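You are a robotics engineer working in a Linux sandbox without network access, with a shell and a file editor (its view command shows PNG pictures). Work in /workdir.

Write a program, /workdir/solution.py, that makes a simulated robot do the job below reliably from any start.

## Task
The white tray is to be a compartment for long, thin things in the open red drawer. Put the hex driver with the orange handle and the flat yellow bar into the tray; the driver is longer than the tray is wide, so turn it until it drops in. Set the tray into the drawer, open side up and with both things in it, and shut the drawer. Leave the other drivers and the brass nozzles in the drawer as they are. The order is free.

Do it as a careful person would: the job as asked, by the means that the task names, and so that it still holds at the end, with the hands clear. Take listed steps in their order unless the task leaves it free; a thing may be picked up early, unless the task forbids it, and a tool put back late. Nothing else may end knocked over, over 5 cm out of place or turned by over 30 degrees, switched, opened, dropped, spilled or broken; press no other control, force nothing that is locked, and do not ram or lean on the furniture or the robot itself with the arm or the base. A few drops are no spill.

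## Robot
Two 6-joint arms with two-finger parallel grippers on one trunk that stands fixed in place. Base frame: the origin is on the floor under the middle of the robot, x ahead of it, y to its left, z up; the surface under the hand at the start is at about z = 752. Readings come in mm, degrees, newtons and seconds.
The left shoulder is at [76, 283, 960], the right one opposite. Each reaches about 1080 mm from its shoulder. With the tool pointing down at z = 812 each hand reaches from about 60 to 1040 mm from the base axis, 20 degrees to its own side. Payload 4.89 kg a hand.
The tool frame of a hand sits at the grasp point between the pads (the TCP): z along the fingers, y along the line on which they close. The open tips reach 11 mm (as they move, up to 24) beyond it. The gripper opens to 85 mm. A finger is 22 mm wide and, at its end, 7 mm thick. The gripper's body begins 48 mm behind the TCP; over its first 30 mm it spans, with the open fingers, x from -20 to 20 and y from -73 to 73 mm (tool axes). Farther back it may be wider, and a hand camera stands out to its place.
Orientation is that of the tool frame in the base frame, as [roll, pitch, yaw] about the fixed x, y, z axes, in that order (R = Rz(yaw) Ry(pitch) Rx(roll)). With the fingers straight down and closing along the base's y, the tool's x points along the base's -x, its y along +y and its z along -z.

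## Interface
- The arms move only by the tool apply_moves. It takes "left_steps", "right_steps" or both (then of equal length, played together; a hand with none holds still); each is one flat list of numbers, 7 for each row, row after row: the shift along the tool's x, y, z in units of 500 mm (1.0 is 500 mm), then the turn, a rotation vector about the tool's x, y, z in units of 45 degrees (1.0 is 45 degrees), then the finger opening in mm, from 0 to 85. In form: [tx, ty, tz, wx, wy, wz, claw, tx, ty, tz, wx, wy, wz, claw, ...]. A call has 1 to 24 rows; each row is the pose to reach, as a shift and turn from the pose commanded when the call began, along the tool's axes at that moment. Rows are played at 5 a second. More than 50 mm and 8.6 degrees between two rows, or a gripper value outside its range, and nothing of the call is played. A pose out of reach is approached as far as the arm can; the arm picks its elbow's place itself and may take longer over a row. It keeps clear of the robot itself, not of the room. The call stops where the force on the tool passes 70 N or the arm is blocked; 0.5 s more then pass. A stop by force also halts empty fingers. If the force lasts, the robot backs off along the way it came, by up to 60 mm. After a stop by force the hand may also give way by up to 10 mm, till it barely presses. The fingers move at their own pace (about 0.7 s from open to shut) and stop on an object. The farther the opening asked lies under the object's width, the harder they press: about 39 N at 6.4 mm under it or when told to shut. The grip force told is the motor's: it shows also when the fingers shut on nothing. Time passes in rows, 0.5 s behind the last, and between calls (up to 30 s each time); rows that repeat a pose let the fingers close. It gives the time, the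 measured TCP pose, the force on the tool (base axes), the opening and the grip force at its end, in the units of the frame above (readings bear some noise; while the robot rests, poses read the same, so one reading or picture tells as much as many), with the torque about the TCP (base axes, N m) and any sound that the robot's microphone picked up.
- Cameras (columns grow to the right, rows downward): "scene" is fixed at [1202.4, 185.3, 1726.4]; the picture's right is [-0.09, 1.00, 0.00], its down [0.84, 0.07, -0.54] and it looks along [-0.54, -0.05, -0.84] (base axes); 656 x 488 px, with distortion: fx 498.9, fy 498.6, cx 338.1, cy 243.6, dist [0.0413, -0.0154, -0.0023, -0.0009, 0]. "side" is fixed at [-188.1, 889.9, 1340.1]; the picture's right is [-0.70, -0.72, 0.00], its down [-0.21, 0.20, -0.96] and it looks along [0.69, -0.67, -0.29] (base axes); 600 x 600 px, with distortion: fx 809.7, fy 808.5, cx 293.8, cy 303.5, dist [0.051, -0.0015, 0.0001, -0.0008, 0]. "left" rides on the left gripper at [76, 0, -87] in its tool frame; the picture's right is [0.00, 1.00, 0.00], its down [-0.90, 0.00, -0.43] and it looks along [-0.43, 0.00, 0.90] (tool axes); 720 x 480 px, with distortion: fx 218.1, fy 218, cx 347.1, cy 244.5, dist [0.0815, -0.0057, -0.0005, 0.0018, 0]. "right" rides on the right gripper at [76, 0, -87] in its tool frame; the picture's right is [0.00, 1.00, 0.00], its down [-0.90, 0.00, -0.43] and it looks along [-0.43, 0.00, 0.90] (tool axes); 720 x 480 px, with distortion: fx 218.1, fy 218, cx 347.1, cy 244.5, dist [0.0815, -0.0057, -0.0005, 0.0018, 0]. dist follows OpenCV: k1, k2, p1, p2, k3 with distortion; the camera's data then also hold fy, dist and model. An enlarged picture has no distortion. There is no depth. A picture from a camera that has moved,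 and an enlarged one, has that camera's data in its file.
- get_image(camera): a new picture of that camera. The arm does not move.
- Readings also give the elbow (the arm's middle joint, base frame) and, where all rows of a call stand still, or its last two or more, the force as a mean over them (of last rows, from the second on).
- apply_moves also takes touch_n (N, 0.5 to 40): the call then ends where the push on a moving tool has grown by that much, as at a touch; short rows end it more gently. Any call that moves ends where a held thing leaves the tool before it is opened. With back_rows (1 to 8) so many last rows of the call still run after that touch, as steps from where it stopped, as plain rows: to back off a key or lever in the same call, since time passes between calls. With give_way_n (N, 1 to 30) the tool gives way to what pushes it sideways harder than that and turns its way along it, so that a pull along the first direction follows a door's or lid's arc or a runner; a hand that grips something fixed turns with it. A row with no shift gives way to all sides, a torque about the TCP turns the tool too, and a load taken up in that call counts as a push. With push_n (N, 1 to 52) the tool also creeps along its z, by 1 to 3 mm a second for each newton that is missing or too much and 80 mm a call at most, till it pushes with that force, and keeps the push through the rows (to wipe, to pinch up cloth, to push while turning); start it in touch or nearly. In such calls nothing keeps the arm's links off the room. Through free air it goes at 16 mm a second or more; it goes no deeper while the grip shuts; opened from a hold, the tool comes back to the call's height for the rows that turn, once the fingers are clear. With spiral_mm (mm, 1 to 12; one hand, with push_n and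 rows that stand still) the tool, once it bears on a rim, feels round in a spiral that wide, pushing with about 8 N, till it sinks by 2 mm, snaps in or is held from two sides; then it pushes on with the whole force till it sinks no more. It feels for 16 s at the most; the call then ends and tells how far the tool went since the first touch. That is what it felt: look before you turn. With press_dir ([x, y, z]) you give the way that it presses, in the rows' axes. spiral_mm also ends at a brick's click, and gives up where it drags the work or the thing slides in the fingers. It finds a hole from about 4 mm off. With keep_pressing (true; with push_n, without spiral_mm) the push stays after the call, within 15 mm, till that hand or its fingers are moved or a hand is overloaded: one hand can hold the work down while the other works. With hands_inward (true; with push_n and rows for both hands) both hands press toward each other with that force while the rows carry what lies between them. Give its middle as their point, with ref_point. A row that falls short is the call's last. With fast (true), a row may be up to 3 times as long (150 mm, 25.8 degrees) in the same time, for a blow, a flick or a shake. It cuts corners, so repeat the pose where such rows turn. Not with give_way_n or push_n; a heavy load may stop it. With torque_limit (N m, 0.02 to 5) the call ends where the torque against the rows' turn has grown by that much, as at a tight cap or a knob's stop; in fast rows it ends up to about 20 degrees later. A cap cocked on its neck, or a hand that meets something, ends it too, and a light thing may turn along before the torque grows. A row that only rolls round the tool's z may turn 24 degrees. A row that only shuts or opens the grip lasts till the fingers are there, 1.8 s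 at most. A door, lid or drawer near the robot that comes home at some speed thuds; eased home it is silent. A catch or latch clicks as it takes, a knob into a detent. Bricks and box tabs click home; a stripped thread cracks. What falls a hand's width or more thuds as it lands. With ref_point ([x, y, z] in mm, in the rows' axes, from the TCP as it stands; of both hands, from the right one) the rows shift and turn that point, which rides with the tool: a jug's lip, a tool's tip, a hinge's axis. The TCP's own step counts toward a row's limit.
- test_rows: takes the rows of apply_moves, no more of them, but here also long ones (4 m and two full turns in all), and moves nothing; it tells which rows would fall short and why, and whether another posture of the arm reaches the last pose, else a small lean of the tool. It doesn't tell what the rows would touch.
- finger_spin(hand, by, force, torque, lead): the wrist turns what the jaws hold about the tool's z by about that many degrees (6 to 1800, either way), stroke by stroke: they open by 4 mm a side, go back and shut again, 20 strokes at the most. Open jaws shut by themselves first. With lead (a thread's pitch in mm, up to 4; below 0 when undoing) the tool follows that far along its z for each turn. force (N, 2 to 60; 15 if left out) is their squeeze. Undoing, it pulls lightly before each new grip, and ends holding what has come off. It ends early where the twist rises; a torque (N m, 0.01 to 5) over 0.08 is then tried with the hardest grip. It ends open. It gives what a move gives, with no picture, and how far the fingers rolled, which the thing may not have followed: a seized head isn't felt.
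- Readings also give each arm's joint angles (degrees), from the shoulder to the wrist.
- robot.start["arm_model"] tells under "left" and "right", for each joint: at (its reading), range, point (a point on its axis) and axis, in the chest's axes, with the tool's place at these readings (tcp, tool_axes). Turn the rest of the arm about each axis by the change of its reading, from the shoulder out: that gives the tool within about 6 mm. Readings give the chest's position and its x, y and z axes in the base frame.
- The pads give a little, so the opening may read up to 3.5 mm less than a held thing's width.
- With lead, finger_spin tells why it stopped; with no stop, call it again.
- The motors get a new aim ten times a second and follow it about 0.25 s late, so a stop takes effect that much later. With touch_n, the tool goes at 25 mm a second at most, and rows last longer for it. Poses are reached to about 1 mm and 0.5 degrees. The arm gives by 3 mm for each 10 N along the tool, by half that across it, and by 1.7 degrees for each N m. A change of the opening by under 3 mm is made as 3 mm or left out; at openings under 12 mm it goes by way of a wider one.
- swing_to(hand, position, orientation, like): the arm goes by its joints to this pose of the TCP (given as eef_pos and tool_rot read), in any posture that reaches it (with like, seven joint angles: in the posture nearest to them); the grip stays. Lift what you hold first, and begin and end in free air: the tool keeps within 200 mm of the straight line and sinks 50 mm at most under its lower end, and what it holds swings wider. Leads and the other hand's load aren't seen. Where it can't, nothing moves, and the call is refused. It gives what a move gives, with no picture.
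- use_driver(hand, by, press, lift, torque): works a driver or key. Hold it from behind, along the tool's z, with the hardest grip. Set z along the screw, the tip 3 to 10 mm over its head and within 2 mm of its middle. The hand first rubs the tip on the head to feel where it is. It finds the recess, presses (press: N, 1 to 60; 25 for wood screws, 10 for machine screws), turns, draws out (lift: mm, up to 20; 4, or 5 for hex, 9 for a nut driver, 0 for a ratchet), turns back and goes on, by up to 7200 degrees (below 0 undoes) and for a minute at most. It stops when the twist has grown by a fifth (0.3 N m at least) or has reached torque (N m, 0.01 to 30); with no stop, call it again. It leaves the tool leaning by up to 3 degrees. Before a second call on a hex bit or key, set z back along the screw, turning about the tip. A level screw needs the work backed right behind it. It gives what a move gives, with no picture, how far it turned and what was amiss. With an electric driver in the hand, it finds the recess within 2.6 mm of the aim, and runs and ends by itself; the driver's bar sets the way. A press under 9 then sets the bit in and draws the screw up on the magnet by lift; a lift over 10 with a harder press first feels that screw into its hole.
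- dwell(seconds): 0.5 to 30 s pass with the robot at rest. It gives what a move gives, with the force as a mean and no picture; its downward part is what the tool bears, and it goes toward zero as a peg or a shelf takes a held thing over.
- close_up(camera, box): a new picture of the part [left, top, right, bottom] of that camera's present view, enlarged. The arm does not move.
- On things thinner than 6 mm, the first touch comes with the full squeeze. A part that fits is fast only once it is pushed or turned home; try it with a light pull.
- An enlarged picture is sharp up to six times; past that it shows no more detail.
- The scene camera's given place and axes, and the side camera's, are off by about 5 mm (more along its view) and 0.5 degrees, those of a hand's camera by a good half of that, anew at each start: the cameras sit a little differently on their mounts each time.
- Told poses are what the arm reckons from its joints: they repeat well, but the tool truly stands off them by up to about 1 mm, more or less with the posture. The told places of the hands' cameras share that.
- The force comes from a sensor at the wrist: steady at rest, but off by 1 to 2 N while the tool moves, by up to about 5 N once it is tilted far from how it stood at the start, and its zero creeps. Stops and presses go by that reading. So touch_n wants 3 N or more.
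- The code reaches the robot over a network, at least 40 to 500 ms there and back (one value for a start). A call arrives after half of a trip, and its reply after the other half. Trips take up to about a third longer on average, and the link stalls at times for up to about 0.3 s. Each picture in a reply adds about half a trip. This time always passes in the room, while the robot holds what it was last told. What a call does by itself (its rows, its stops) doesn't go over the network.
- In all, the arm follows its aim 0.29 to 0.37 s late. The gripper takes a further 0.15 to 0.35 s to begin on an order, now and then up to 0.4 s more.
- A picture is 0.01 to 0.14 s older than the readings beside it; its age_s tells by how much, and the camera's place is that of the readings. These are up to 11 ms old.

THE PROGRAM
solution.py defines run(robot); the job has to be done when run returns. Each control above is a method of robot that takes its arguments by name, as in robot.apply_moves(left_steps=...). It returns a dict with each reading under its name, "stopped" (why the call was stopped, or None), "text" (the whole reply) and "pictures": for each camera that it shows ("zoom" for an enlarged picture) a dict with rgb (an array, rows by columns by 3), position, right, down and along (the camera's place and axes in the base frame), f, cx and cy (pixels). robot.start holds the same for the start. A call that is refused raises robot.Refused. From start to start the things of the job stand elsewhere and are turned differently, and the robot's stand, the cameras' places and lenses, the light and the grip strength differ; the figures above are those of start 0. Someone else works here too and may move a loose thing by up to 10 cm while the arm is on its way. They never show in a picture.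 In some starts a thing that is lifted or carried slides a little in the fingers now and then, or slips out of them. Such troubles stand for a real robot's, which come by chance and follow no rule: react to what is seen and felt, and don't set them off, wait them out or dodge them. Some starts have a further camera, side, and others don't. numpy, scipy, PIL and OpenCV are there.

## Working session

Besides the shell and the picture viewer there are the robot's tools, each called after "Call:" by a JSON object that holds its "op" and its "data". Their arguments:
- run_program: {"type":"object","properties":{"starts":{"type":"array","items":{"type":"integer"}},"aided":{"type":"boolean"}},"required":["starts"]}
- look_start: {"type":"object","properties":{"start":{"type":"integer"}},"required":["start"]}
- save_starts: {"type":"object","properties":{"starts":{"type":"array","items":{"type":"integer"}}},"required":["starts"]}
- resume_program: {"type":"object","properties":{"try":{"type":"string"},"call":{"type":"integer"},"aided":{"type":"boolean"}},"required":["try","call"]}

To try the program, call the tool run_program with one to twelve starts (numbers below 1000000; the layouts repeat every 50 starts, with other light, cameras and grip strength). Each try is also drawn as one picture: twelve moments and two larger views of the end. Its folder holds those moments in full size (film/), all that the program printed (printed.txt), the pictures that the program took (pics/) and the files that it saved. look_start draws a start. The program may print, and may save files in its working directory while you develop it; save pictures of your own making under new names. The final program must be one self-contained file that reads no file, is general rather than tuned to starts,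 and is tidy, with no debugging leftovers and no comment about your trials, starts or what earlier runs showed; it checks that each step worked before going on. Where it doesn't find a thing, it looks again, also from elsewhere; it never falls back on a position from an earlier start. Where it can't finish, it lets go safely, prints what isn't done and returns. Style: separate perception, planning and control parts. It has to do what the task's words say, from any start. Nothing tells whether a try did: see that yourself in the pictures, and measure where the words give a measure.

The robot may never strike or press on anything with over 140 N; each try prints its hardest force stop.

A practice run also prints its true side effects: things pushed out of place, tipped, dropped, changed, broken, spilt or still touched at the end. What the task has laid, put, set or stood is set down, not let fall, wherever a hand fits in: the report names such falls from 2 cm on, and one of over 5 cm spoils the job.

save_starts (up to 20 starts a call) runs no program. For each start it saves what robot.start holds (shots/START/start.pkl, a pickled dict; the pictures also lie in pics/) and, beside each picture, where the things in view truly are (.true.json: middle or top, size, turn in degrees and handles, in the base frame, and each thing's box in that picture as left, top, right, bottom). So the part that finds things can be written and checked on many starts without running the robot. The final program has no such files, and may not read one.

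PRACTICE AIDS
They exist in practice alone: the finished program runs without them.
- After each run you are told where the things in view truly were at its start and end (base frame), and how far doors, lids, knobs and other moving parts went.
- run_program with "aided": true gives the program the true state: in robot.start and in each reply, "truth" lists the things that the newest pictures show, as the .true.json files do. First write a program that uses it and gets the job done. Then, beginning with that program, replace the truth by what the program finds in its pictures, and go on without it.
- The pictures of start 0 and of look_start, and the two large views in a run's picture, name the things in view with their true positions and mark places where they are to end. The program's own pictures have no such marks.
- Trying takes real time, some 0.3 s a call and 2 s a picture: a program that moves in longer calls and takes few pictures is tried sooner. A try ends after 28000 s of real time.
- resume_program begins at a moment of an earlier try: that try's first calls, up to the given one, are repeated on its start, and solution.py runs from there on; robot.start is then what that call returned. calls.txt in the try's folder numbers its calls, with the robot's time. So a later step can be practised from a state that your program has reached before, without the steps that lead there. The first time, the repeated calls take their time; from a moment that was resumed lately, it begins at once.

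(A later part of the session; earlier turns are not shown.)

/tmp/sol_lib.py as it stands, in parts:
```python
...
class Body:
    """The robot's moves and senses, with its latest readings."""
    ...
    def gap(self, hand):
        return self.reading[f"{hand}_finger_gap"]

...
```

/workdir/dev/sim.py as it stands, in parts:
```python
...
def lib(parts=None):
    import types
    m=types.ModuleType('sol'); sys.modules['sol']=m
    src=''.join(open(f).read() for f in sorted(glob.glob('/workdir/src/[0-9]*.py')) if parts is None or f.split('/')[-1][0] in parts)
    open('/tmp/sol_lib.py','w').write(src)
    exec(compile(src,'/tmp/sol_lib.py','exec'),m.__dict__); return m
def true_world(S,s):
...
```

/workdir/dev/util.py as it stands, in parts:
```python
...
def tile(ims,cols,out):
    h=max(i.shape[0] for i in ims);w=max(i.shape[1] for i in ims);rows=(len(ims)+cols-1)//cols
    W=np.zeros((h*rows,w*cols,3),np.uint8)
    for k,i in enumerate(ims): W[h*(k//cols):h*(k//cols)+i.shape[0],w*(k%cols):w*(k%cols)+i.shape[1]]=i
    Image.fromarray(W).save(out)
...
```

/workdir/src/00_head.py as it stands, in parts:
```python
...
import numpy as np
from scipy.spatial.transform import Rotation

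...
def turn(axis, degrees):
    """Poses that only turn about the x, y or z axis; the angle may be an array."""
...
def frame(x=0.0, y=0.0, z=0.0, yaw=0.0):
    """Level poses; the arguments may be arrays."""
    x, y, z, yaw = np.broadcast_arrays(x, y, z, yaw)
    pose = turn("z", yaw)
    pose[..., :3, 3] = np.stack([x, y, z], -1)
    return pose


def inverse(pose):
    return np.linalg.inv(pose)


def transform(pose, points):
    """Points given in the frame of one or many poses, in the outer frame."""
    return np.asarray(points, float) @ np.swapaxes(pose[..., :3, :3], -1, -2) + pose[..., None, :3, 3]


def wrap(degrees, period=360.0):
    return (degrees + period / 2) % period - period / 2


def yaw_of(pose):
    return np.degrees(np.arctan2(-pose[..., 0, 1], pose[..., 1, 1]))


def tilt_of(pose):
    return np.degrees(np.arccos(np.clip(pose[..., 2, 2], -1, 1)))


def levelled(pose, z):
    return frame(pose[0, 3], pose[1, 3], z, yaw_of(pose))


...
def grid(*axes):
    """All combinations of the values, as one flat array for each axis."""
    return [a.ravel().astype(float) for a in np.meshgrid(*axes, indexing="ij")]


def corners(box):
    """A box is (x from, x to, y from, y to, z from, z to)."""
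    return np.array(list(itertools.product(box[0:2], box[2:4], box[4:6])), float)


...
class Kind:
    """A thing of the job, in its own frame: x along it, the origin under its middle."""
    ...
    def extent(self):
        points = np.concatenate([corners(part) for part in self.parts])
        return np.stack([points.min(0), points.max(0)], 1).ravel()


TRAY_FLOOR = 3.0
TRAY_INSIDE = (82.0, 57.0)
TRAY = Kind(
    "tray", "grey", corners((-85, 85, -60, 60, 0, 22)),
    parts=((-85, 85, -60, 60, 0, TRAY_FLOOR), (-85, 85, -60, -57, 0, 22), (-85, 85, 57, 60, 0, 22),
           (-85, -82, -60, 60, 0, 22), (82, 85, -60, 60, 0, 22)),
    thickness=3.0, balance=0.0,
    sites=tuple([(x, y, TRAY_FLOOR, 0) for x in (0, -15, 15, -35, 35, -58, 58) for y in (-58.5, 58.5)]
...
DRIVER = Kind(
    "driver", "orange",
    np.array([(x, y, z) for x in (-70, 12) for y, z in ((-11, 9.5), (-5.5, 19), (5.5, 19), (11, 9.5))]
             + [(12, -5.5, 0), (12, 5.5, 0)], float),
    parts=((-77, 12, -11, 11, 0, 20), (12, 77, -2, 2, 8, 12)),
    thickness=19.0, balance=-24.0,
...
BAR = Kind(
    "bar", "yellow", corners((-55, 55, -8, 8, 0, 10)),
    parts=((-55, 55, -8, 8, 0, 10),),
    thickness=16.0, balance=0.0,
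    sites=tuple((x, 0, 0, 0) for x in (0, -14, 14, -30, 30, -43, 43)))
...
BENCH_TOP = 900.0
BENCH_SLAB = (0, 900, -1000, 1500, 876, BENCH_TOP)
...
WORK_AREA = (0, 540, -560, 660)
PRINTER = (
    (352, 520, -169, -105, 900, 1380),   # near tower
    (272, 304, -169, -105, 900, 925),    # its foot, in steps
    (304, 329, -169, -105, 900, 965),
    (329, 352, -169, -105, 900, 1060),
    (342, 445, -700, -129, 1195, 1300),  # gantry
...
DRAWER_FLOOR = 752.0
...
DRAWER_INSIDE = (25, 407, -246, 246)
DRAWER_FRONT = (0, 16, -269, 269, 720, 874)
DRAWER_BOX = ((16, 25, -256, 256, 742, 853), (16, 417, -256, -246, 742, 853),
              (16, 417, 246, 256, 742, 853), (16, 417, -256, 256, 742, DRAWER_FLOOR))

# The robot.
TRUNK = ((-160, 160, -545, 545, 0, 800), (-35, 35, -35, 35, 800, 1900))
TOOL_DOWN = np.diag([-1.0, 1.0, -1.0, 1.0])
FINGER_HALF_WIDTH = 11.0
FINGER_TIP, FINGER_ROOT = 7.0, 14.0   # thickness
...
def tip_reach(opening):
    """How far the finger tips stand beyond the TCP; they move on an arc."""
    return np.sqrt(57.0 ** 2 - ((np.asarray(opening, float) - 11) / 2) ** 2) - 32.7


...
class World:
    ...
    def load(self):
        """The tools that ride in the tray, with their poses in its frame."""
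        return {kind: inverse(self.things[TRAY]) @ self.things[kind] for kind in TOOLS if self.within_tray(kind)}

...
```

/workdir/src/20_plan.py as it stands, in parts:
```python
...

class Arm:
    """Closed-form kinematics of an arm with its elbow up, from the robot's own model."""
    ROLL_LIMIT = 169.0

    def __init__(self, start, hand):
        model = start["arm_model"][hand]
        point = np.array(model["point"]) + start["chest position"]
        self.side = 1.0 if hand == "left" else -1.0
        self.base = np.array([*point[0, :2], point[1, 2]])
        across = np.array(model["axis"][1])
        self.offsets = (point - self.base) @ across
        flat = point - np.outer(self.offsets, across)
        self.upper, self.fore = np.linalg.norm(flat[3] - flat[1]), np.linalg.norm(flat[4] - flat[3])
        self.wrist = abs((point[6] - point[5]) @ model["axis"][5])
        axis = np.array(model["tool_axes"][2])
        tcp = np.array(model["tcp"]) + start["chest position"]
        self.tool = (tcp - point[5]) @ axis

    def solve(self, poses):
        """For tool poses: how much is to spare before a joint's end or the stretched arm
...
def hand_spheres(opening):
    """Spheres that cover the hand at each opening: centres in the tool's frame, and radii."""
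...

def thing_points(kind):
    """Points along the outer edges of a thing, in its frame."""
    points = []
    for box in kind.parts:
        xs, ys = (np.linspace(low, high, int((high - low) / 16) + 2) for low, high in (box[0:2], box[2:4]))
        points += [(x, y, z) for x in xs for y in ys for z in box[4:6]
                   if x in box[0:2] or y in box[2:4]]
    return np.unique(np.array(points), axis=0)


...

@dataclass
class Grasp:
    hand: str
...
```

View /workdir/v/fing.png

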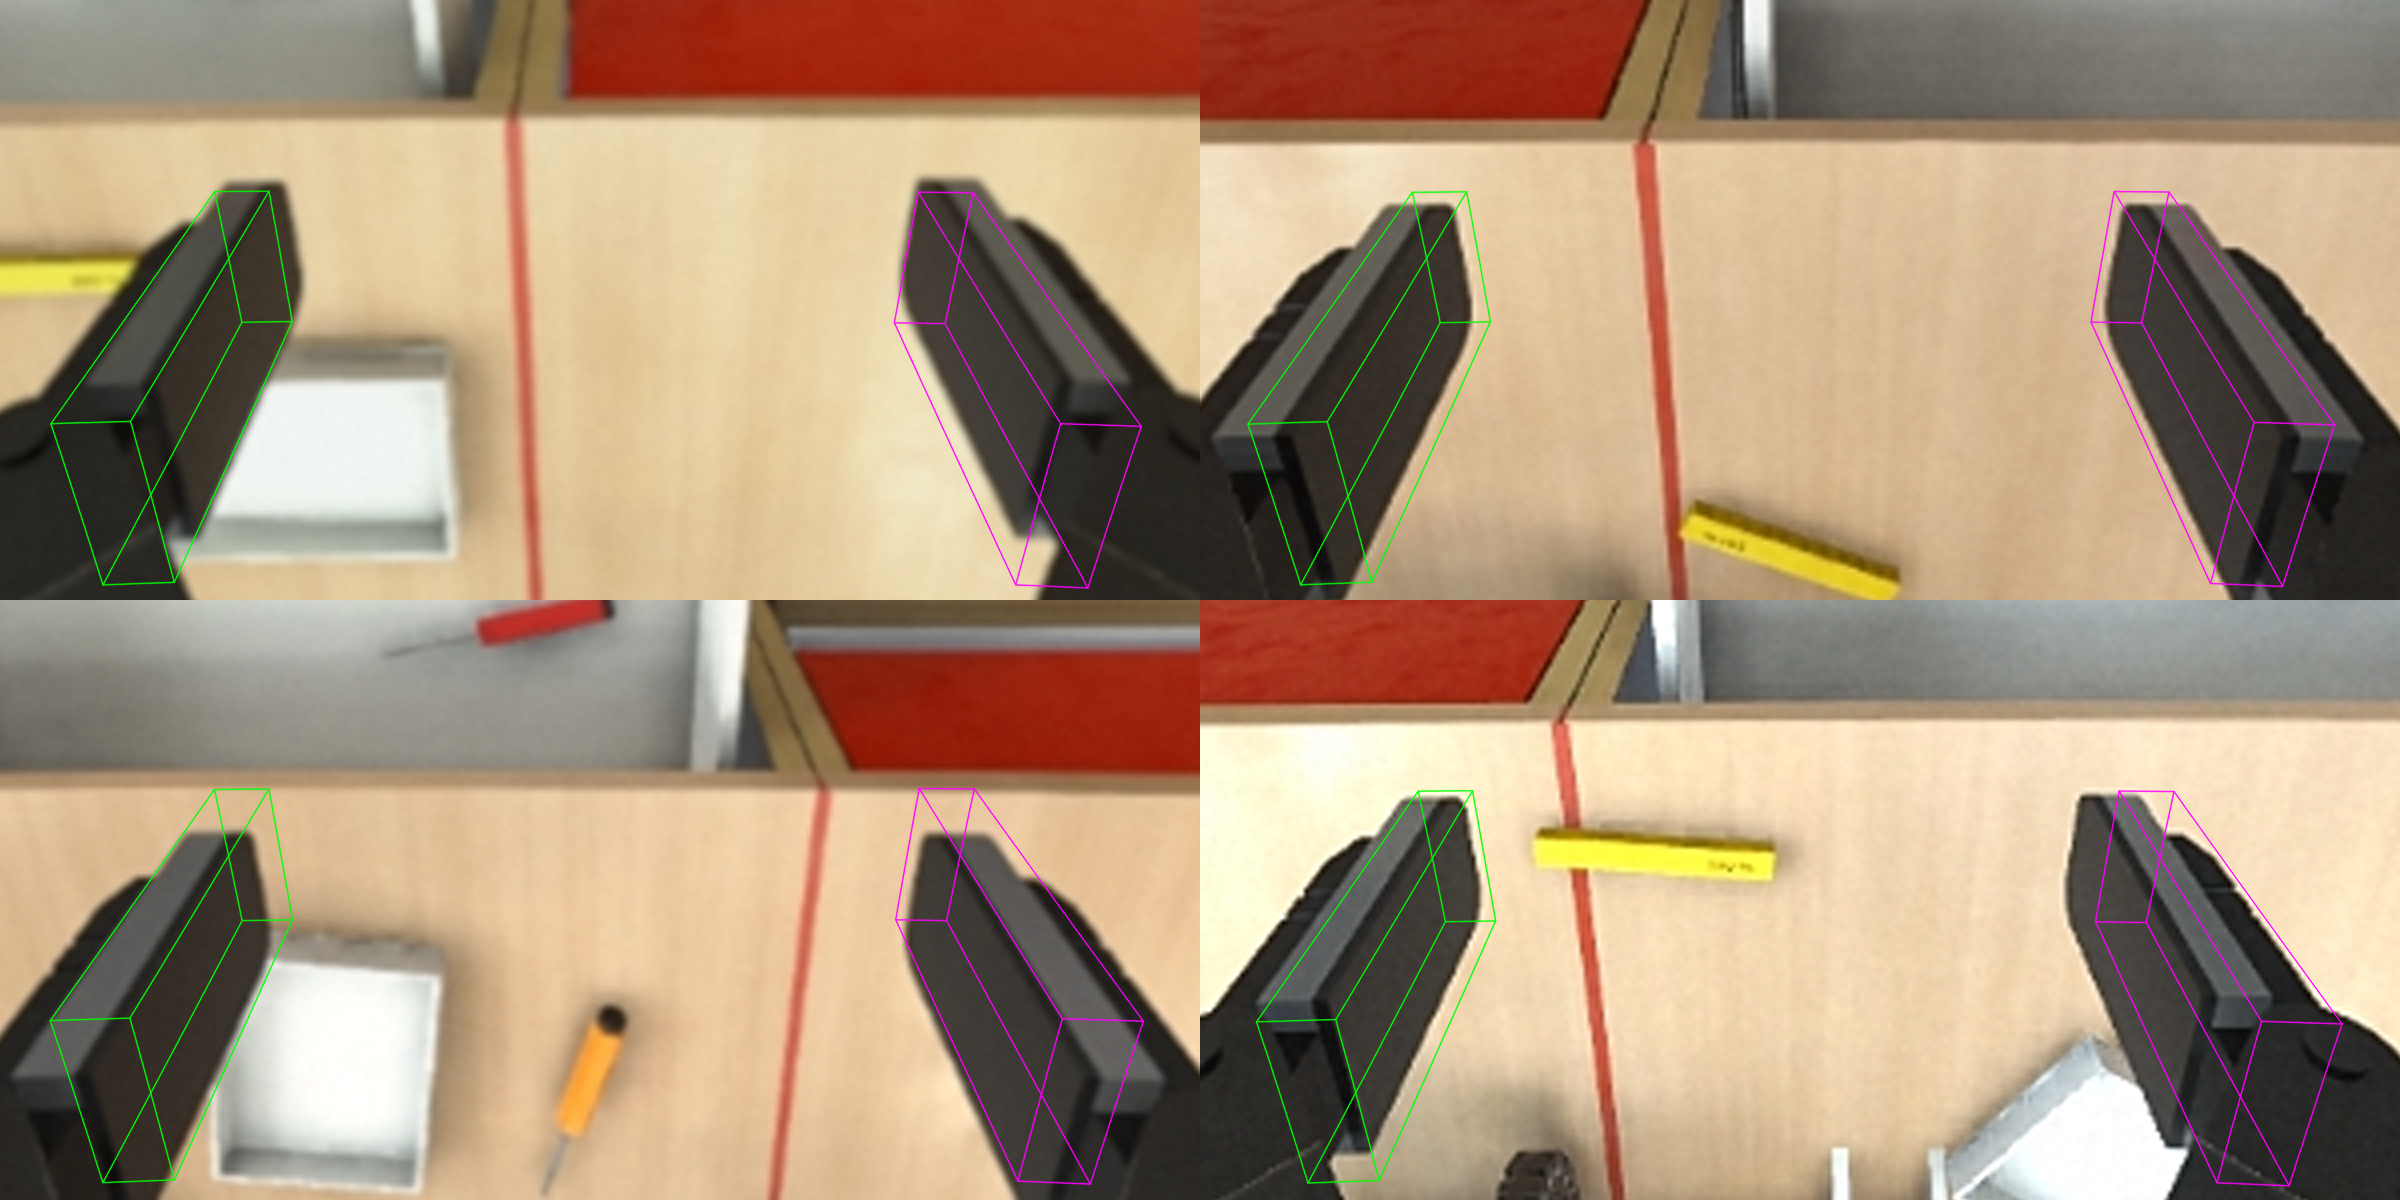

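```bash
cd /workdir; python3 - <<'E'
import re
h=open('src/00_head.py').read(); p=open('src/20_plan.py').read()
# the robot's own geometry serves perception and planning alike
a=p.index('class Arm:'); b=p.index('def thing_points')
robot=p[a:b]; p=p[:a]+p[b:]
h=h.replace('''@dataclass
class World:''',robot+'''@dataclass
class World:''')
h=h.replace('from scipy.spatial.transform import Rotation','from scipy.spatial import ConvexHull\nfrom scipy.spatial.transform import Rotation')
open('src/00_head.py','w').write(h); open('src/20_plan.py','w').write(p)
E
cat > src/10_see.py <<'E'
# ======================================================================================
# Perception: pictures
# ======================================================================================

def ramp(values, low, high):
    return np.clip((values - low) / (high - low), 0, 1)


def colour_maps(rgb):
    """For each colour, how much of it every pixel shows, from 0 to 1."""
    rgb = cv2.GaussianBlur(np.float32(rgb), (0, 0), 0.7)
    hue = cv2.cvtColor(rgb, cv2.COLOR_RGB2HSV)[..., 0]
    high, low = rgb.max(2), rgb.min(2)
    vivid, warmth = (high - low) / (high + 12), (rgb[..., 0] - rgb[..., 2]) / (high + 12)

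    def hues(first, last):
        return ramp(np.abs(wrap(hue - (first + last) / 2)), (last - first) / 2 + 2, (last - first) / 2 - 2)

    woody = hues(16, 70) * ramp(vivid, 0.6, 0.5) * ramp(high, 70, 100)
    samples = warmth[(woody > 0.5) & (warmth > 0.11)]
    wood_warmth = np.median(samples) if samples.size > 0.03 * warmth.size else 0.25
    warm = ramp(warmth, 0.15 * wood_warmth, 0.8 * wood_warmth)
    return {"orange": hues(17, 46) * ramp(vivid, 0.40, 0.68),
            "yellow": hues(41, 72) * ramp(vivid, 0.40, 0.62),
            "red": hues(-20, 18) * ramp(vivid, 0.40, 0.70),
            "vivid": ramp(vivid, 0.20, 0.45) * ramp(high, 25, 45),
            "wood": woody * warm,
            "grey": (1 - warm) * ramp(vivid, 0.35, 0.2) * ramp(high, 60, 90),
            "white": low / 255,
            "dark": 1 - high / 255}


class View:
    """A picture with its camera, and the spheres of the robot that may stand in its way."""

    def __init__(self, picture, spheres=None, shift=(0.0, 0.0, 0.0)):
        self.pose = frame(*np.add(picture["position"], shift))
        axes = np.transpose([picture["right"], picture["down"], picture["along"]])
        self.pose[:3, :3] = Rotation.from_matrix(axes).as_matrix()
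        self.position = self.pose[:3, 3]
        self.focal = np.array([picture["f"], picture.get("fy", picture["f"])])
        self.centre = np.array([picture["cx"], picture["cy"]])
        self.distortion = picture.get("dist", (0.0,) * 5)
        self.size = np.array(picture["rgb"].shape[1::-1])
        self.maps = colour_maps(picture["rgb"])
        self.spheres = spheres or (np.zeros((0, 3)), np.zeros(0))

    def project(self, points):
        """Pixels; those of points far off to the side or behind lie well outside the picture."""
        x, y, depth = np.moveaxis((points - self.position) @ self.pose[:3, :3], -1, 0)
        depth = np.maximum(depth, np.hypot(x, y) / 2.4 + 1e-6)
        x, y = x / depth, y / depth
        (k1, k2, p1, p2, k3), square = self.distortion, x * x + y * y
        gain = 1 + square * (k1 + square * (k2 + square * k3))
        return self.centre + self.focal * np.stack([x * gain + 2 * p1 * x * y + p2 * (square + 2 * x * x),
                                                    y * gain + 2 * p2 * x * y + p1 * (square + 2 * y * y)], -1)

    def sample(self, colour, pixels):
        pixels = np.float32(np.atleast_2d(pixels))
        pixels = pixels if pixels.ndim == 3 else pixels[None]
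        return cv2.remap(self.maps[colour], pixels, None, cv2.INTER_LINEAR, borderMode=cv2.BORDER_REPLICATE)

    def grain(self, points):
        """The mm that a pixel spans at each point."""
        return np.abs((points - self.position) @ self.pose[:3, 2]) / self.focal[0]

    def sees(self, points, boxes=()):
        """Whether points are in the picture, and not behind the robot or one of the boxes."""
        pixels = self.project(points)
        seen = np.all((pixels > 2) & (pixels < self.size - 3), -1)
        rays = np.float32(points[seen] - self.position)
        lengths = np.linalg.norm(rays, axis=1)
        free = np.ones(len(rays), bool)
        for centre, radius in zip(self.spheres[0] - self.position, self.spheres[1]):
            if centre @ centre > (radius + 5) ** 2:
                along = rays @ np.float32(centre) / lengths
                free &= (centre @ centre - np.clip(along, 0, lengths) * (2 * along - np.clip(along, 0, lengths))
                         > (radius + 1.5) ** 2)
        for pose, box in boxes:
            origin = transform(inverse(pose), [self.position])[0]
            local = rays @ np.float32(pose[:3, :3]) + 1e-6
            first, second = (np.float32(box[0::2] - origin) / local, np.float32(box[1::2] - origin) / local)
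            enter, leave = np.minimum(first, second).max(1), np.maximum(first, second).min(1)
            free &= np.maximum(enter, 0) >= np.minimum(leave, 1 - 3 / lengths)
        seen[seen] = free
        return seen


def grown(box, margin):
    return np.add(box, [-margin, margin] * 3)


def screens(world, without=()):
    """The boxes that may hide something from a camera."""
    boxes = [(world.bench, grown(box, 4)) for box in PRINTER] + [(world.bench, np.array(BENCH_SLAB))]
    boxes += [(world.drawer, np.array(box)) for box in (DRAWER_FRONT, *DRAWER_BOX[:3])]
    return boxes + [(pose, np.array(box)) for kind, pose in world.things.items() if kind not in without
                    for box in kind.parts[-4:]]


# ======================================================================================
# Perception: fitting edges
# ======================================================================================

@dataclass
class Edges:
    """Points on edges of a thing, in its frame, with the normals of the two faces that meet
    there.  They show as the end of a colour or, with `ridge`, as a bright line that wide."""
    colour: str
    points: np.ndarray
    tangents: np.ndarray
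    faces: np.ndarray
    ridge: float = 0.0

    @classmethod
    def of_hull(cls, colour, outline, spacing=3.0):
        hull, rows = ConvexHull(outline), []
        for face, other in zip(np.repeat(range(len(hull.simplices)), 3), hull.neighbors.ravel()):
            normals = hull.equations[[face, other], :3]
            if face < other and normals[0] @ normals[1] < 0.999:
                a, b = outline[np.intersect1d(hull.simplices[face], hull.simplices[other])]
                length = np.linalg.norm(b - a)
                count = int(np.clip(length / spacing, 5, 40))
                rows += [(a + (b - a) * (i + 1) / (count + 1), (b - a) / length, normals) for i in range(count)]
        return cls(colour, *(np.array(column) for column in zip(*rows)))

    def part(self, keep):
        return replace(self, points=self.points[keep], tangents=self.tangents[keep], faces=self.faces[keep])


def rim_edges():
    edges = Edges.of_hull("white", corners(np.add(TRAY.extent, [1.5, -1.5, 1.5, -1.5, 0, 0])))
    edges = edges.part(edges.points[:, 2] > TRAY.extent[5] - 0.1)
    return replace(edges, ridge=TRAY.thickness)


EDGES = {kind: [Edges.of_hull(kind.colour, kind.outline)] for kind in (TRAY, DRIVER, BAR, FRONT)}
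EDGES[TRAY].append(rim_edges())


@dataclass
class Sighting:
    pose: np.ndarray
    score: float    # the share of the edges in sight that lie where they should
    spread: float   # how unsure its place is


def find_edges(view, edges, pose, reach, boxes):
    """For the edge points in sight: their indices, the normal in the picture, how many
    pixels along it the edge was found (NaN if not), and the mm that a pixel spans."""
    points = transform(pose, edges.points)
    facing = np.einsum("nfi,ni->nf", edges.faces @ pose[:3, :3].T, view.position - points) > 0
    index = np.flatnonzero((facing[:, 0] != facing[:, 1]) | bool(edges.ridge))
    index = index[view.sees(points[index], boxes)]
    if not len(index):
        return index, np.zeros((0, 2)), np.zeros(0), np.zeros(0)
    points = points[index]
    pixels, grain = view.project(points), view.grain(points)
    along = view.project(points + edges.tangents[index] @ pose[:3, :3].T) - pixels
    normals = along[:, ::-1] * [1, -1] / (np.linalg.norm(along, axis=1, keepdims=True) + 1e-9)
    outward = view.project(points + edges.faces[index].sum(1) @ pose[:3, :3].T) - pixels
    normals *= np.sign(np.sum(normals * outward, 1))[:, None]
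    shares = np.linspace(-1, 1, 41)
    span = np.maximum(reach / grain, 3.0)[:, None]

    def profile(lead):
        return view.sample(edges.colour, pixels[:, None] + (shares * span + lead)[..., None] * normals[:, None])

    if edges.ridge:
        half = (edges.ridge / 2 / grain)[:, None]
        middle = (profile(-half / 2) + profile(half / 2)) / 2
        sides = middle - profile(-half - 2), middle - profile(half + 2)
        response = 4 * np.sqrt(np.maximum(sides[0], 0) * np.maximum(sides[1], 0))
    else:
        step = np.maximum(span / 16, 1.3)
        response = profile(-step) - profile(step)
    best = np.argmax(response * np.exp(-0.7 * shares ** 2), 1)
    peak = response[np.arange(len(best)), best]
    weights = np.maximum(response - 0.6 * peak[:, None], 0) * (np.abs(np.arange(41) - best[:, None]) <= 7)
    offsets = span[:, 0] * (weights @ shares) / (weights.sum(1) + 1e-9)
    return index, normals, np.where(peak > 0.16, offsets, np.nan), grain


def nudged(pose, change):
    """The pose after a shift (mm) and a turn (degrees) in its own frame."""
    step = frame(*change[:3])
    step[:3, :3] = Rotation.from_rotvec(change[3:], degrees=True).as_matrix()
    return pose @ step


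def fit_edges(view, edges, guess, leeway, boxes=(), reaches=(12, 9, 6, 4, 2.5, 2.5)):
    """Move a pose until its edges lie on those of the picture.  `leeway` tells how far
    it may be expected to shift and turn along each of its own axes."""
    free = np.flatnonzero(leeway)
    change, stiffness = np.zeros(6), np.diag(1 / np.square(np.take(leeway, free)))
    for reach in reaches:
        pose = nudged(guess, change)
        index, normals, offsets, grain = find_edges(view, edges, pose, reach, boxes)
        found = np.isfinite(offsets)
        if found.sum() < 10:
            return Sighting(guess, 0.0, np.inf)
        points, normals, offsets = edges.points[index[found]], normals[found], offsets[found]
        pixels = view.project(transform(pose, points))
        slopes = np.transpose([np.sum((view.project(transform(nudged(guess, change + 0.1 * np.eye(6)[axis]), points))
                                       - pixels) * normals, 1) / 0.1 for axis in free])
        noise, step = np.hypot(0.5, 0.35 / grain[found]), np.zeros(len(free))
        for tolerance in np.geomspace(max(reach, 2.0), max(reach / 5, 0.6), 5):
            misses = (offsets - slopes @ step) / np.hypot(0.8, tolerance / grain[found])
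            weights = 1 / (noise * (1 + misses ** 2)) ** 2 / 4
            information = (slopes.T * weights) @ slopes + stiffness
            step = np.linalg.solve(information, (slopes.T * weights) @ offsets - stiffness @ change[free])
        change[free] += step
    variances = np.diag(np.linalg.inv(information))[free < 2]
    return Sighting(nudged(guess, change), np.sum(np.abs(misses) < 1.5) / len(index), np.sqrt(variances.max()))


def camera_shift(view, tool, opening):
    """How far a hand's camera truly sits from its told place, in the tool's frame, judged
    by where it sees the open fingers; None if they do not show clearly."""
    half, tip = opening / 2, float(tip_reach(opening))
    pads = [Edges.of_hull("dark", corners((-FINGER_HALF_WIDTH, FINGER_HALF_WIDTH, *ys, tip - 28, tip)), 1.5)
            for ys in ((half, half + FINGER_TIP), (-half - FINGER_TIP, -half))]
    edges = Edges("dark", *(np.concatenate([getattr(pad, name) for pad in pads])
                            for name in ("points", "tangents", "faces")))
    edges = edges.part((np.abs(edges.points[:, 1]) < half + 0.1) | (edges.points[:, 2] > tip - 0.1))
    guesses = [tool @ frame(x) for x in (0, -6, 6)]
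    seen = max((fit_edges(view, edges, guess, (9, 9, 9, 0, 0, 0)) for guess in guesses), key=lambda one: one.score)
    return -(inverse(tool) @ seen.pose)[:3, 3] if seen.score > 0.8 else None


# ======================================================================================
# Perception: searching
# ======================================================================================

class Patch:
    """A level grid of points, on which a picture is laid out as if seen from above."""

    def __init__(self, pose, area, z, cell=2.5):
        self.pose, self.cell = pose @ frame(area[0], area[2], z), cell
        x, y = np.meshgrid(np.arange(0, area[1] - area[0], cell), np.arange(0, area[3] - area[2], cell))
        self.points = transform(self.pose, np.stack([x, y, 0 * x], -1))

    def shown(self, view, colour):
        return view.sample(colour, view.project(self.points))

    def in_sight(self, view, boxes):
        coarse = view.sees(self.points[::2, ::2], boxes)
        return coarse.repeat(2, 0).repeat(2, 1)[:self.points.shape[0], :self.points.shape[1]]

    def place(self, column, row, yaw=0.0):
        return self.pose @ frame(column * self.cell, row * self.cell, 0, yaw)


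def stencil(half_size, yaw, cell, ridge):
    """Weights that answer with 1 to a turned rectangle of +1 among -1, or to its border."""
    steps = np.arange(-(count := int((np.hypot(*half_size) + 20) / cell)), count + 1) * cell
    x, y = np.meshgrid(steps, steps)
    beyond = np.abs(transform(turn("z", -yaw), np.stack([x, y, 0 * x], -1))[..., :2]) - half_size
    depth = -beyond.max(-1)
    weights = (1 - (depth / 4) ** 2) * np.exp(-depth ** 2 / 32) if ridge else depth * np.exp(-depth ** 2 / 110)
    return np.float32(weights / np.where(weights > 0, 2 * weights[weights > 0].sum(), -2 * weights[weights < 0].sum()))


def rough_poses(patch, evidence, kind, yaws, ridge=False, count=3):
    """The places on the patch where the evidence looks most like the thing's outline."""
    low, high = kind.outline.min(0), kind.outline.max(0)
    answers = np.array([cv2.filter2D(evidence, -1, stencil((high - low)[:2] / 2 - 1.5 * ridge, yaw, patch.cell, ridge),
                                     borderType=cv2.BORDER_CONSTANT) for yaw in yaws])
    best, poses = answers.max(0), []
    while len(poses) < count and best.max() > (0.08 if ridge else 0.2):
        row, column = np.unravel_index(np.argmax(best), best.shape)
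        poses.append(patch.place(column, row, yaws[np.argmax(answers[:, row, column])]) @ frame(*-(low + high)[:2] / 2))
        cv2.circle(best, (int(column), int(row)), int(25 / patch.cell), 0.0, -1)
    return poses


def cap_evidence(view, pose, boxes):
    """Above 0 if the driver's black cap shows at the end where the pose has it, and not at the other."""
    x, y = grid((-72, -74), (-3, 0, 3))
    evidence = []
    for points in (np.stack([x, y, 0 * x + 17], 1), np.stack([-58 - x, y, 0 * x + 17], 1)):
        points = transform(pose, points)
        dark = np.median(view.sample("dark", view.project(points)))
        evidence.append(dark if view.sees(points, boxes).mean() > 0.5 else 0.45)
    return evidence[0] - evidence[1]


def track(view, kind, guess, boxes, leeway=(15, 15, 0, 0, 0, 10)):
    """The best fit of a thing near a pose; None if it is not clearly there."""
    seen = max((fit_edges(view, edges, guess, leeway, boxes) for edges in EDGES[kind]),
               key=lambda one: one.score * (one.spread < 2))
    return seen if seen.score > 0.6 and seen.spread < 2 else None


def search(view, world, kind, in_drawer, around=None):
    """Find a thing on the bench or in the drawer, near a pose if one is given."""
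    pose, area, floor = ((world.drawer, DRAWER_INSIDE, DRAWER_FLOOR) if in_drawer
                         else (world.bench, np.add(WORK_AREA, (-40, 0, 0, 0)), BENCH_TOP))
    if around is not None:
        x, y = (inverse(pose) @ around)[:2, 3]
        area = (x - 230, x + 230, y - 230, y + 230)
    ridge = kind is TRAY and in_drawer
    patch = Patch(pose, area, floor + kind.extent[5] * (1.0 if ridge else 0.55), 1.5 if ridge else 2.5)
    boxes = screens(world, without=(kind,))
    if ridge:
        evidence = cv2.morphologyEx(patch.shown(view, "white"), cv2.MORPH_TOPHAT, np.ones((5, 5), np.uint8))
        evidence = 2 * ramp(evidence, 0.02, 0.12) - 1
    else:
        evidence = 2 * patch.shown(view, kind.colour) - 1
    evidence = np.float32(evidence * patch.in_sight(view, boxes))
    sightings = []
    for guess in rough_poses(patch, evidence, kind, np.arange(0, 180, 3 if ridge else 6), ridge):
        seen = settle(view, world, kind, levelled(guess, floor), floor, boxes, known_way=False)
        sightings += [seen] if seen else []
    return max(sightings, key=lambda one: one.score, default=None)


def settle(view, world, kind, guess, floor, boxes, known_way=True):
    """Fit a thing that lies about.  It is taken to lie flat unless it clearly does not."""
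    if kind is TRAY:
        return track(view, kind, guess, boxes)
    loose = (15, 15, 8, 0, 8, 10)
    seen = track(view, kind, guess, boxes, loose)
    if seen and kind is DRIVER and cap_evidence(view, seen.pose, boxes) < (-0.2 if known_way else 0):
        seen = track(view, kind, levelled(seen.pose @ frame(-58, yaw=180), floor), boxes, loose)
    if not seen:
        return None
    if TRAY in world.things and np.all(np.abs((inverse(world.things[TRAY]) @ seen.pose)[:2, 3]) < TRAY_INSIDE):
        floor += TRAY_FLOOR
    if tilt_of(seen.pose) > 5 or seen.pose[2, 3] > floor + 9:
        return seen
    return track(view, kind, levelled(seen.pose, floor), boxes)


def find_drawer(views):
    """The pose of the open drawer, from its red front; None if no view shows it."""
    patch = Patch(frame(), (130, 640, -600, 600), DRAWER_FRONT[5], 4.0)
    evidence = np.mean([(2 * patch.shown(view, "red") - 1) * patch.in_sight(view, ()) for view in views], 0)
    for guess in rough_poses(patch, np.float32(evidence), FRONT, np.arange(-12, 13, 3)):
        sightings = [seen for view in views if (seen := track(view, FRONT, levelled(guess, 0), ()))]
        if sightings:
            weights = [seen.score / view_grain for seen, view_grain in zip(sightings, [s.spread for s in sightings])]
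            return frame(*np.average([(*seen.pose[:2, 3], 0, yaw_of(seen.pose)) for seen in sightings], 0, weights))
    return None


def find_bench(views, drawer):
    """The bench's pose, from where its wood begins above the drawer; None if unclear."""
    x, y = np.meshgrid(np.arange(30.0, 440), np.arange(-200, 201, 20))
    answers = []
    for view in views:
        behind = transform(inverse(drawer), [view.position])[0, 0] > x
        points = transform(drawer, np.stack([x, y, np.where(behind, BENCH_TOP, BENCH_SLAB[4])], -1))
        wood, seen = view.sample("wood", view.project(points)), view.sees(points)
        step = cv2.filter2D(wood, -1, np.float32([np.sign(np.arange(-12, 13)) / 12]))
        answers.append(np.mean(step * seen, 0) / view.grain(points).mean())
        answers[-1] *= np.mean(step * seen, 0).max() > 0.3
    answer = np.sum(answers, 0)
    return drawer @ frame(x[0, np.argmax(answer)]) if answer.max() > 0 else None


E
python3 - <<'E'
h=open('/workdir/src/00_head.py').read()
h=h.replace('''# The robot.
TRUNK''','''FRONT = Kind(
    "drawer", "red",
    np.concatenate([corners((0, 16, -269, 269, 853, 874)), [(0, -269, 735), (0, 269, 735)]]),
    parts=(DRAWER_FRONT,), thickness=16.0, balance=0.0, sites=())

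# The robot.
TRUNK''').replace('''742, DRAWER_FLOOR))

FRONT''','''742, DRAWER_FLOOR))
FRONT''')
open('/workdir/src/00_head.py','w').write(h)
E
cd dev; cat > t6.py <<'E'
from util import *
from sim import lib, true_world
import pickle,sys,time
S=lib('0123')
np.set_printoptions(suppress=True,precision=1,linewidth=200)
def spheres(b,arms):
    C=[];R=[]
    for h in S.HANDS:
        T=b.pose(h); c,r=S.hand_spheres(np.array(b.gap(h))); C+= [S.transform(T,c),arms[h].solve(T[None])[2][0]]; R+=[r,S.Arm.RADII]
    return np.concatenate(C),np.concatenate(R)
def setup(s):
    st=pickle.load(open(f'/workdir/shots/{s}/start.pkl','rb'))
    class R: start=st
    b=S.Body(R); arms={h:S.Arm(st,h) for h in S.HANDS}; sp=spheres(b,arms)
    V={}; sh={}
    for c,p in st['pictures'].items():
        d=np.zeros(3)
        if c in S.HANDS:
            x=S.camera_shift(S.View(p),b.pose(c),b.gap(c)); sh[c]=x
            if x is not None: d=b.pose(c)[:3,:3]@x
        V[c]=S.View(p,sp,d)
    return st,b,arms,V,sh
def err(a,t,period=360): return np.r_[(a-t)[:3,3],S.wrap(S.yaw_of(a)-S.yaw_of(t),period),S.tilt_of(a)]
if __name__=='__main__':
  A=[]
  for s in range(30):
    t=time.time(); st,b,arms,V,sh=setup(s); W=true_world(S,s)
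    A+=[x for x in sh.values() if x is not None]
    d=S.find_drawer(list(V.values())); be=S.find_bench(list(V.values()),d) if d is not None else None
    print(s,sh,'drawer',None if d is None else err(d,W.drawer)[[0,1,3]],'bench',None if be is None else err(be,W.bench)[:2],round(time.time()-t,1))
    for c,v in V.items():
        x=S.fit_edges(v,S.EDGES[S.FRONT][0],W.drawer,(15,15,0,0,0,10)); print('      ',c,err(x.pose,W.drawer)[[0,1,3]],round(x.score,2),round(x.spread,2),end='')
    print()
  print(np.mean(A,0),np.std(A,0),len(A))
E
python3 t6.py
```

```text
0 {'right': array([-2.8, -0.4, -1.8]), 'left': array([-2. , -1.2, -3.1])} drawer [-0.4  4.  -0.3] bench [0.6 2.5] 0.5
       scene [-5.9  0.2 -0.2] 0.5 0.59       right [-0.4  4.  -0.3] 0.94 0.71       left [ 1.2 -5.2  0.6] 0.59 0.43       side [ 4.6  9.9 -0.2] 0.3 1.0
1 {'right': array([-3.3,  0.3,  4. ]), 'left': array([ 1.9, -0.4, -0.4])} drawer [-18.2   1.2   3.9] bench [-2.9 22.4] 0.4
       scene [ 3.2 -3.5 -0.5] 0.7 1.8       right [-35.7  -4.4   9.3] 0.75 0.91       left [ 2.1 -4.1  0.5] 0.58 0.38       side [-8.9 10.8 -0.3] 0.75 1.12
2 {'right': array([ 0.1,  0.1, -3. ]), 'left': array([0.4, 0.9, 5.4])} drawer [-3.   7.9  0.2] bench [2.  8.9] 0.4
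       scene [ 1.  -6.9  0.2] 0.41 0.54       right [-1.6 -2.4  0.5] 0.26 1.07       left [-0.5  1.  -0.2] 0.95 0.73       side [-7.9 21.6  0.9] 0.64 0.97
3 {'right': array([ 1.6,  3.1, -4. ]), 'left': array([-2.5,  2.2,  9.8])} drawer None bench None 0.5
       scene [ 2.9 -7.6  0. ] 0.43 0.52       right [-2.5 -3.5  0.2] 0.39 0.54       left [ 1.1 -1.1 -0.1] 0.43 0.42       side [2.2 7.1 0.2] 0.52 0.87
4 {'right': array([ 0.8,  1.3, -0.1]), 'left': array([-2.9, -0.7,  6.5])} drawer [-1.2  0.3  0. ] bench [-2.2  0.3] 0.4
       scene [-16.1  -7.3   0.2] 0.46 0.54       right [-0.1 -0.5 -0.1] 0.81 0.61       left [0. 0. 0.] 0.0 inf       side [-3.2  1.8  0.3] 0.62 0.8
5 {'right': array([  1.1,  -0. , -13. ]), 'left': array([ 2.4,  2.2, -2.6])} drawer [-2.1 -4.4  0.2] bench [-0.1 -3.3] 0.4
       scene [-6.7 -5.7  0.1] 0.42 0.6       right [-5.3 -1.9  1.1] 0.32 0.61       left [-2.1 -4.4  0.2] 0.76 0.48       side [-0.3  0.2  0.3] 0.5 0.86
6 {'right': array([ 0.8, -0.6, -2.9]), 'left': array([-1.5, -0.3,  2.2])} drawer [-6.1  6.1  0.5] bench [-1.1  8.7] 0.4
       scene [-8.  -7.5  0. ] 0.46 0.51       right [-2.5 -1.9  0.2] 0.48 12.31       left [-2.9 -2.5  0.1] 0.64 0.67       side [ 3.9 -5.4 -0.5] 0.73 0.64
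7 {'right': array([-2. ,  1.2,  0.5]), 'left': None} drawer None bench None 0.5
       scene [-21.4  -4.5   2. ] 0.51 0.86       right [-2.2 -2.3  0.6] 0.39 0.6       left [-1.5 14.6  0.3] 0.53 2.27       side [4.3 8.5 0.6] 0.58 0.64
8 {'right': array([ 3.1,  1.2, -3.3]), 'left': array([ 1.6,  0.1, -3.3])} drawer [-23.2  22.6   0. ] bench [-2.2 22.7] 0.4
       scene [-20.7   3.5   0.4] 0.31 0.62       right [0. 0. 0.] 0.0 inf       left [-32.1  -1.6  -9.2] 0.34 1.24       side [-15.   27.6   0.6] 0.64 0.85
9 {'right': array([-0.4, -1.8, -0.8]), 'left': array([-1. ,  0.3,  3.3])} drawer [-7.4  2.5  4.5] bench [ 7.7 27. ] 0.4
       scene [ 1.7 -4.5 -0.2] 0.9 13.78       right [-23.4  -3.4   9.1] 0.68 0.75       left [0. 0. 0.] 0.0 inf       side [8.4 8.4 0.1] 0.65 0.67
10 {'right': None, 'left': array([ 0.5,  2.5, -0.4])} drawer [-0.4  6.8  0.1] bench [-1.4  7.4] 0.4
       scene [7.8 0.4 0.6] 0.55 0.84       right [ 0.7  2.  -0.3] 0.99 0.72       left [-0.8 -0.9  0.2] 1.0 0.81       side [-1.8 25.7  0.7] 0.69 0.82
11 {'right': array([-5.4, -3.1, -1.7]), 'left': array([-2.8,  1.2,  0.5])} drawer None bench None 0.4
       scene [-16.5  39.   -1.2] 0.66 3.82       right [0. 0. 0.] 0.0 inf       left [-2.  -0.7 -0.2] 0.83 0.59       side [-1.6  0.4  0.4] 0.49 1.0
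12 {'right': None, 'left': None} drawer [ 2.3 -7.2  0.2] bench [ 4.3 -5.9] 0.4
       scene [-15.3  -1.2   0.3] 0.49 0.76       right [ 1.9 -1.9  0.2] 0.72 0.71       left [  2.7 -13.6   0.3] 0.7 0.88       side [ -0.1 -16.   -0.3] 0.52 1.09
13 {'right': array([ 4.2,  2.3, -2.7]), 'left': None} drawer [-4.5 -2.2  0.4] bench [-4.5 -0.3] 0.4
       scene [-2.2 -0.   0.4] 0.82 1.4       right [-5.8 -3.3  0.3] 0.71 0.69       left [14.3 19.7  2.4] 0.35 3.82       side [ -4.2 -11.9   0.3] 0.55 0.85
14 {'right': array([-0.7,  2.8,  3. ]), 'left': array([ 0.9,  2. , -3.8])} drawer [ 1.  -3.7 -0. ] bench [ 8.  -3.8] 0.4
       scene [10.9 -2.  -0.1] 0.53 0.52       right [-1.  -2.2  0.1] 0.86 0.64       left [-0.5 -5.3 -0.1] 0.62 0.51       side [ 7.1 -3.5 -0.1] 0.6 0.81
15 {'right': array([ 3.3,  0.2, -3.2]), 'left': array([-2.2,  0.6,  2.5])} drawer None bench None 0.4
       scene [-1.2 -6.9 -0.7] 0.44 2.03       right [0. 0. 0.] 0.0 inf       left [0. 0. 0.] 0.0 inf       side [-1.4  3.3  0.3] 0.56 0.86
16 {'right': array([1.6, 1.4, 0.6]), 'left': array([0.1, 5.3, 5.5])} drawer [-0.2 -1.8 -0.4] bench [ 0.7 -3.8] 0.4
       scene [-7.  10.7 -1.3] 0.26 2.17       right [ 1.1 -2.1 -0.4] 0.88 0.69       left [-1.7 -1.4 -0.4] 0.72 0.62       side [-3.8  5.2  0. ] 0.43 0.99
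17 {'right': array([-3.9,  2.1,  2.6]), 'left': array([ 1.3, -0.2, -2.2])} drawer [-0.   7.8 -0. ] bench [-1.   7.6] 0.4
       scene [-9.   5.1 -0. ] 0.55 0.71       right [-3.1 -1.2  0.8] 0.32 0.63       left [-0.6 -1.3  0.2] 0.39 0.48       side [ 0.   7.7 -0. ] 0.66 0.78
18 {'right': None, 'left': array([-2.3,  1.4,  2.5])} drawer [-1.1 -1.8 -0.2] bench [-2.1 -3. ] 0.4
       scene [-9.3  3.7 -0.1] 0.38 0.64       right [-6.8 -2.1  0.3] 0.35 0.55       left [-1.1 -1.8 -0.2] 0.92 0.25       side [-1.6 13.8  0.6] 0.59 0.98
19 {'right': array([-2.8,  2. ,  5.2]), 'left': None} drawer [-1.8 -0.1  0.1] bench [-1.8  0.7] 0.4
       scene [-17.1   8.2   0. ] 0.49 0.55       right [-3.5 -1.8  0. ] 0.67 0.6       left [-2.7 -0.8  0.2] 0.62 0.39       side [1.2 2.7 0.1] 0.73 0.65
20 {'right': array([ 0.3,  0.7, -0.5]), 'left': array([-2.2,  0. ,  1.4])} drawer None bench None 0.4
       scene [ -2.4 -12.1   0.5] 0.56 0.64       right [0. 0. 0.] 0.0 inf       left [0. 0. 0.] 0.0 inf       side [ 3.2  4.1 -0.1] 0.53 2.09
21 {'right': array([ 2.5,  0.1, -2.8]), 'left': array([-2.4,  0.2,  3.4])} drawer [-0.7  4.7 -0.1] bench [-2.7  4.2] 0.4
       scene [5.2 0.2 0.3] 0.51 1.02       right [ 0.1 -0.4 -0.2] 0.94 0.82       left [-1.6  0.4 -0. ] 1.0 0.82       side [-5.2 -6.9  0.1] 0.72 2.06
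22 {'right': array([-0.4,  3.1,  3.8]), 'left': array([-3.3,  1.6,  2.9])} drawer [3.4 6.7 0.1] bench [-1.6  7.1] 0.4
       scene [-22.5  -9.1   0.5] 0.46 0.64       right [-1.7 -0.5  0.3] 0.38 0.62       left [ 1.6 -1.4 -3.4] 0.53 14.18       side [3.4 6.7 0.1] 0.65 0.57
23 {'right': array([-5.2,  3.8,  8.1]), 'left': None} drawer [ 1.  3. -0.] bench [-0.   2.8] 0.4
       scene [-9.2 -2.3  1.2] 0.53 0.7       right [ 2.2 -6.   3.5] 0.46 14.17       left [-0.9  3.9 -0.1] 0.85 0.6       side [3.6 1.7 0. ] 0.69 0.66
24 {'right': array([-0.2,  2.1,  0.2]), 'left': array([ 1.5,  2.9, -3.3])} drawer [ 1.7 -1.1  0.1] bench [ 3.7 -0.4] 0.4
       scene [ 2.8 -2.2  1.2] 0.56 0.51       right [ 1.3 -1.4 -0.3] 0.44 0.45       left [-5.9 -0.3  0.1] 0.45 12.37       side [ 1.8 -1.2  0.1] 0.77 0.84
25 {'right': array([-1.6,  1.6, -0.1]), 'left': None} drawer [-0.8 -0.6  0.3] bench [5.2 0.9] 0.4
       scene [5.7 6.1 0.4] 0.75 1.17       right [-0.4 -0.6  0.5] 0.61 0.29       left [-4.7 -4.  -0.1] 0.94 0.75       side [ 4.9 10.1  0.4] 0.53 0.82
26 {'right': array([-0.1,  0.2, -0.6]), 'left': array([-2.3,  2. , -0.9])} drawer None bench None 0.4
       scene [-3.6 -0.7 -1.5] 0.27 2.1       right [0. 0. 0.] 0.0 inf       left [-8.2 -3.1 -3. ] 0.24 1.79       side [ 0.2 11.9  0.7] 0.35 1.25
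27 {'right': None, 'left': array([-2.4,  2.6,  3.3])} drawer [2.9 2.4 0.2] bench [10.9  3.7] 0.4
       scene [-9.9 54.6 -0.9] 0.37 1.88       right [ 1.5 -0.8 -0.1] 1.0 0.75       left [-0.6 -3.6  0.3] 0.48 14.15       side [4.6 6.1 0.7] 0.64 0.54
28 {'right': array([-2.7,  0.5, -1.8]), 'left': array([-0.5,  0.1, -1.2])} drawer [ 0.9 -6.8  0. ] bench [-1.1 -6.8] 0.4
       scene [-18.8 -10.8  -0.8] 0.47 0.6       right [-3.1 -1.8  0.4] 0.42 0.44       left [-0.4 -0.7 -0.8] 0.5 0.39       side [ 0.9 -6.8  0. ] 0.72 1.75
29 {'right': array([-1. ,  0.8, -2.1]), 'left': array([-0.5, -0.6,  0.6])} drawer None bench None 0.4
       scene [ 6.4 -3.2  0.6] 0.55 0.65       right [-5.7 -2.6  0.9] 0.5 12.13       left [-34.3   2.8  -8.7] 0.41 1.09       side [-4.2 22.   0.8] 0.5 0.8
[-0.7  1.   0.2] [2.2 1.5 3.8] 50
```

```bash
cd /workdir/dev; cat > dbg.py <<'E'
import numpy as np, cv2
def draw(S,v,rgb,edges,pose,boxes=(),scale=2,reach=4,im=None):
    im=cv2.resize(rgb,None,fx=scale,fy=scale,interpolation=cv2.INTER_CUBIC) if im is None else im
    idx,n,o,g=S.find_edges(v,edges,pose,reach,boxes)
    px=v.project(S.transform(pose,edges.points[idx])) if len(idx) else []
    for p,nn,oo,gg in zip(px,n,o,g):
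        a=(p+.5)*scale-.5
        ok=np.isfinite(oo)
        cv2.circle(im,tuple(np.int32(a*8)),10,(0,200,0) if ok and abs(oo)<1.5*np.hypot(.8,.6/gg) else (0,0,255) if ok else (255,0,255),-1,cv2.LINE_AA,3)
    return im
E
cat > t7.py <<'E'
from t6 import *
from dbg import draw
ims=[]
for s in (3,7,15,20):
    st,b,arms,V,sh=setup(s); W=true_world(S,s)
    for c in ('scene','left','right'):
        ims.append(draw(S,V[c],st['pictures'][c]['rgb'],S.EDGES[S.FRONT][0],W.drawer,scale=1,reach=8))
tile(ims,3,'../v/t7.png')
E
python3 t7.py
```

```text
(no output)
```

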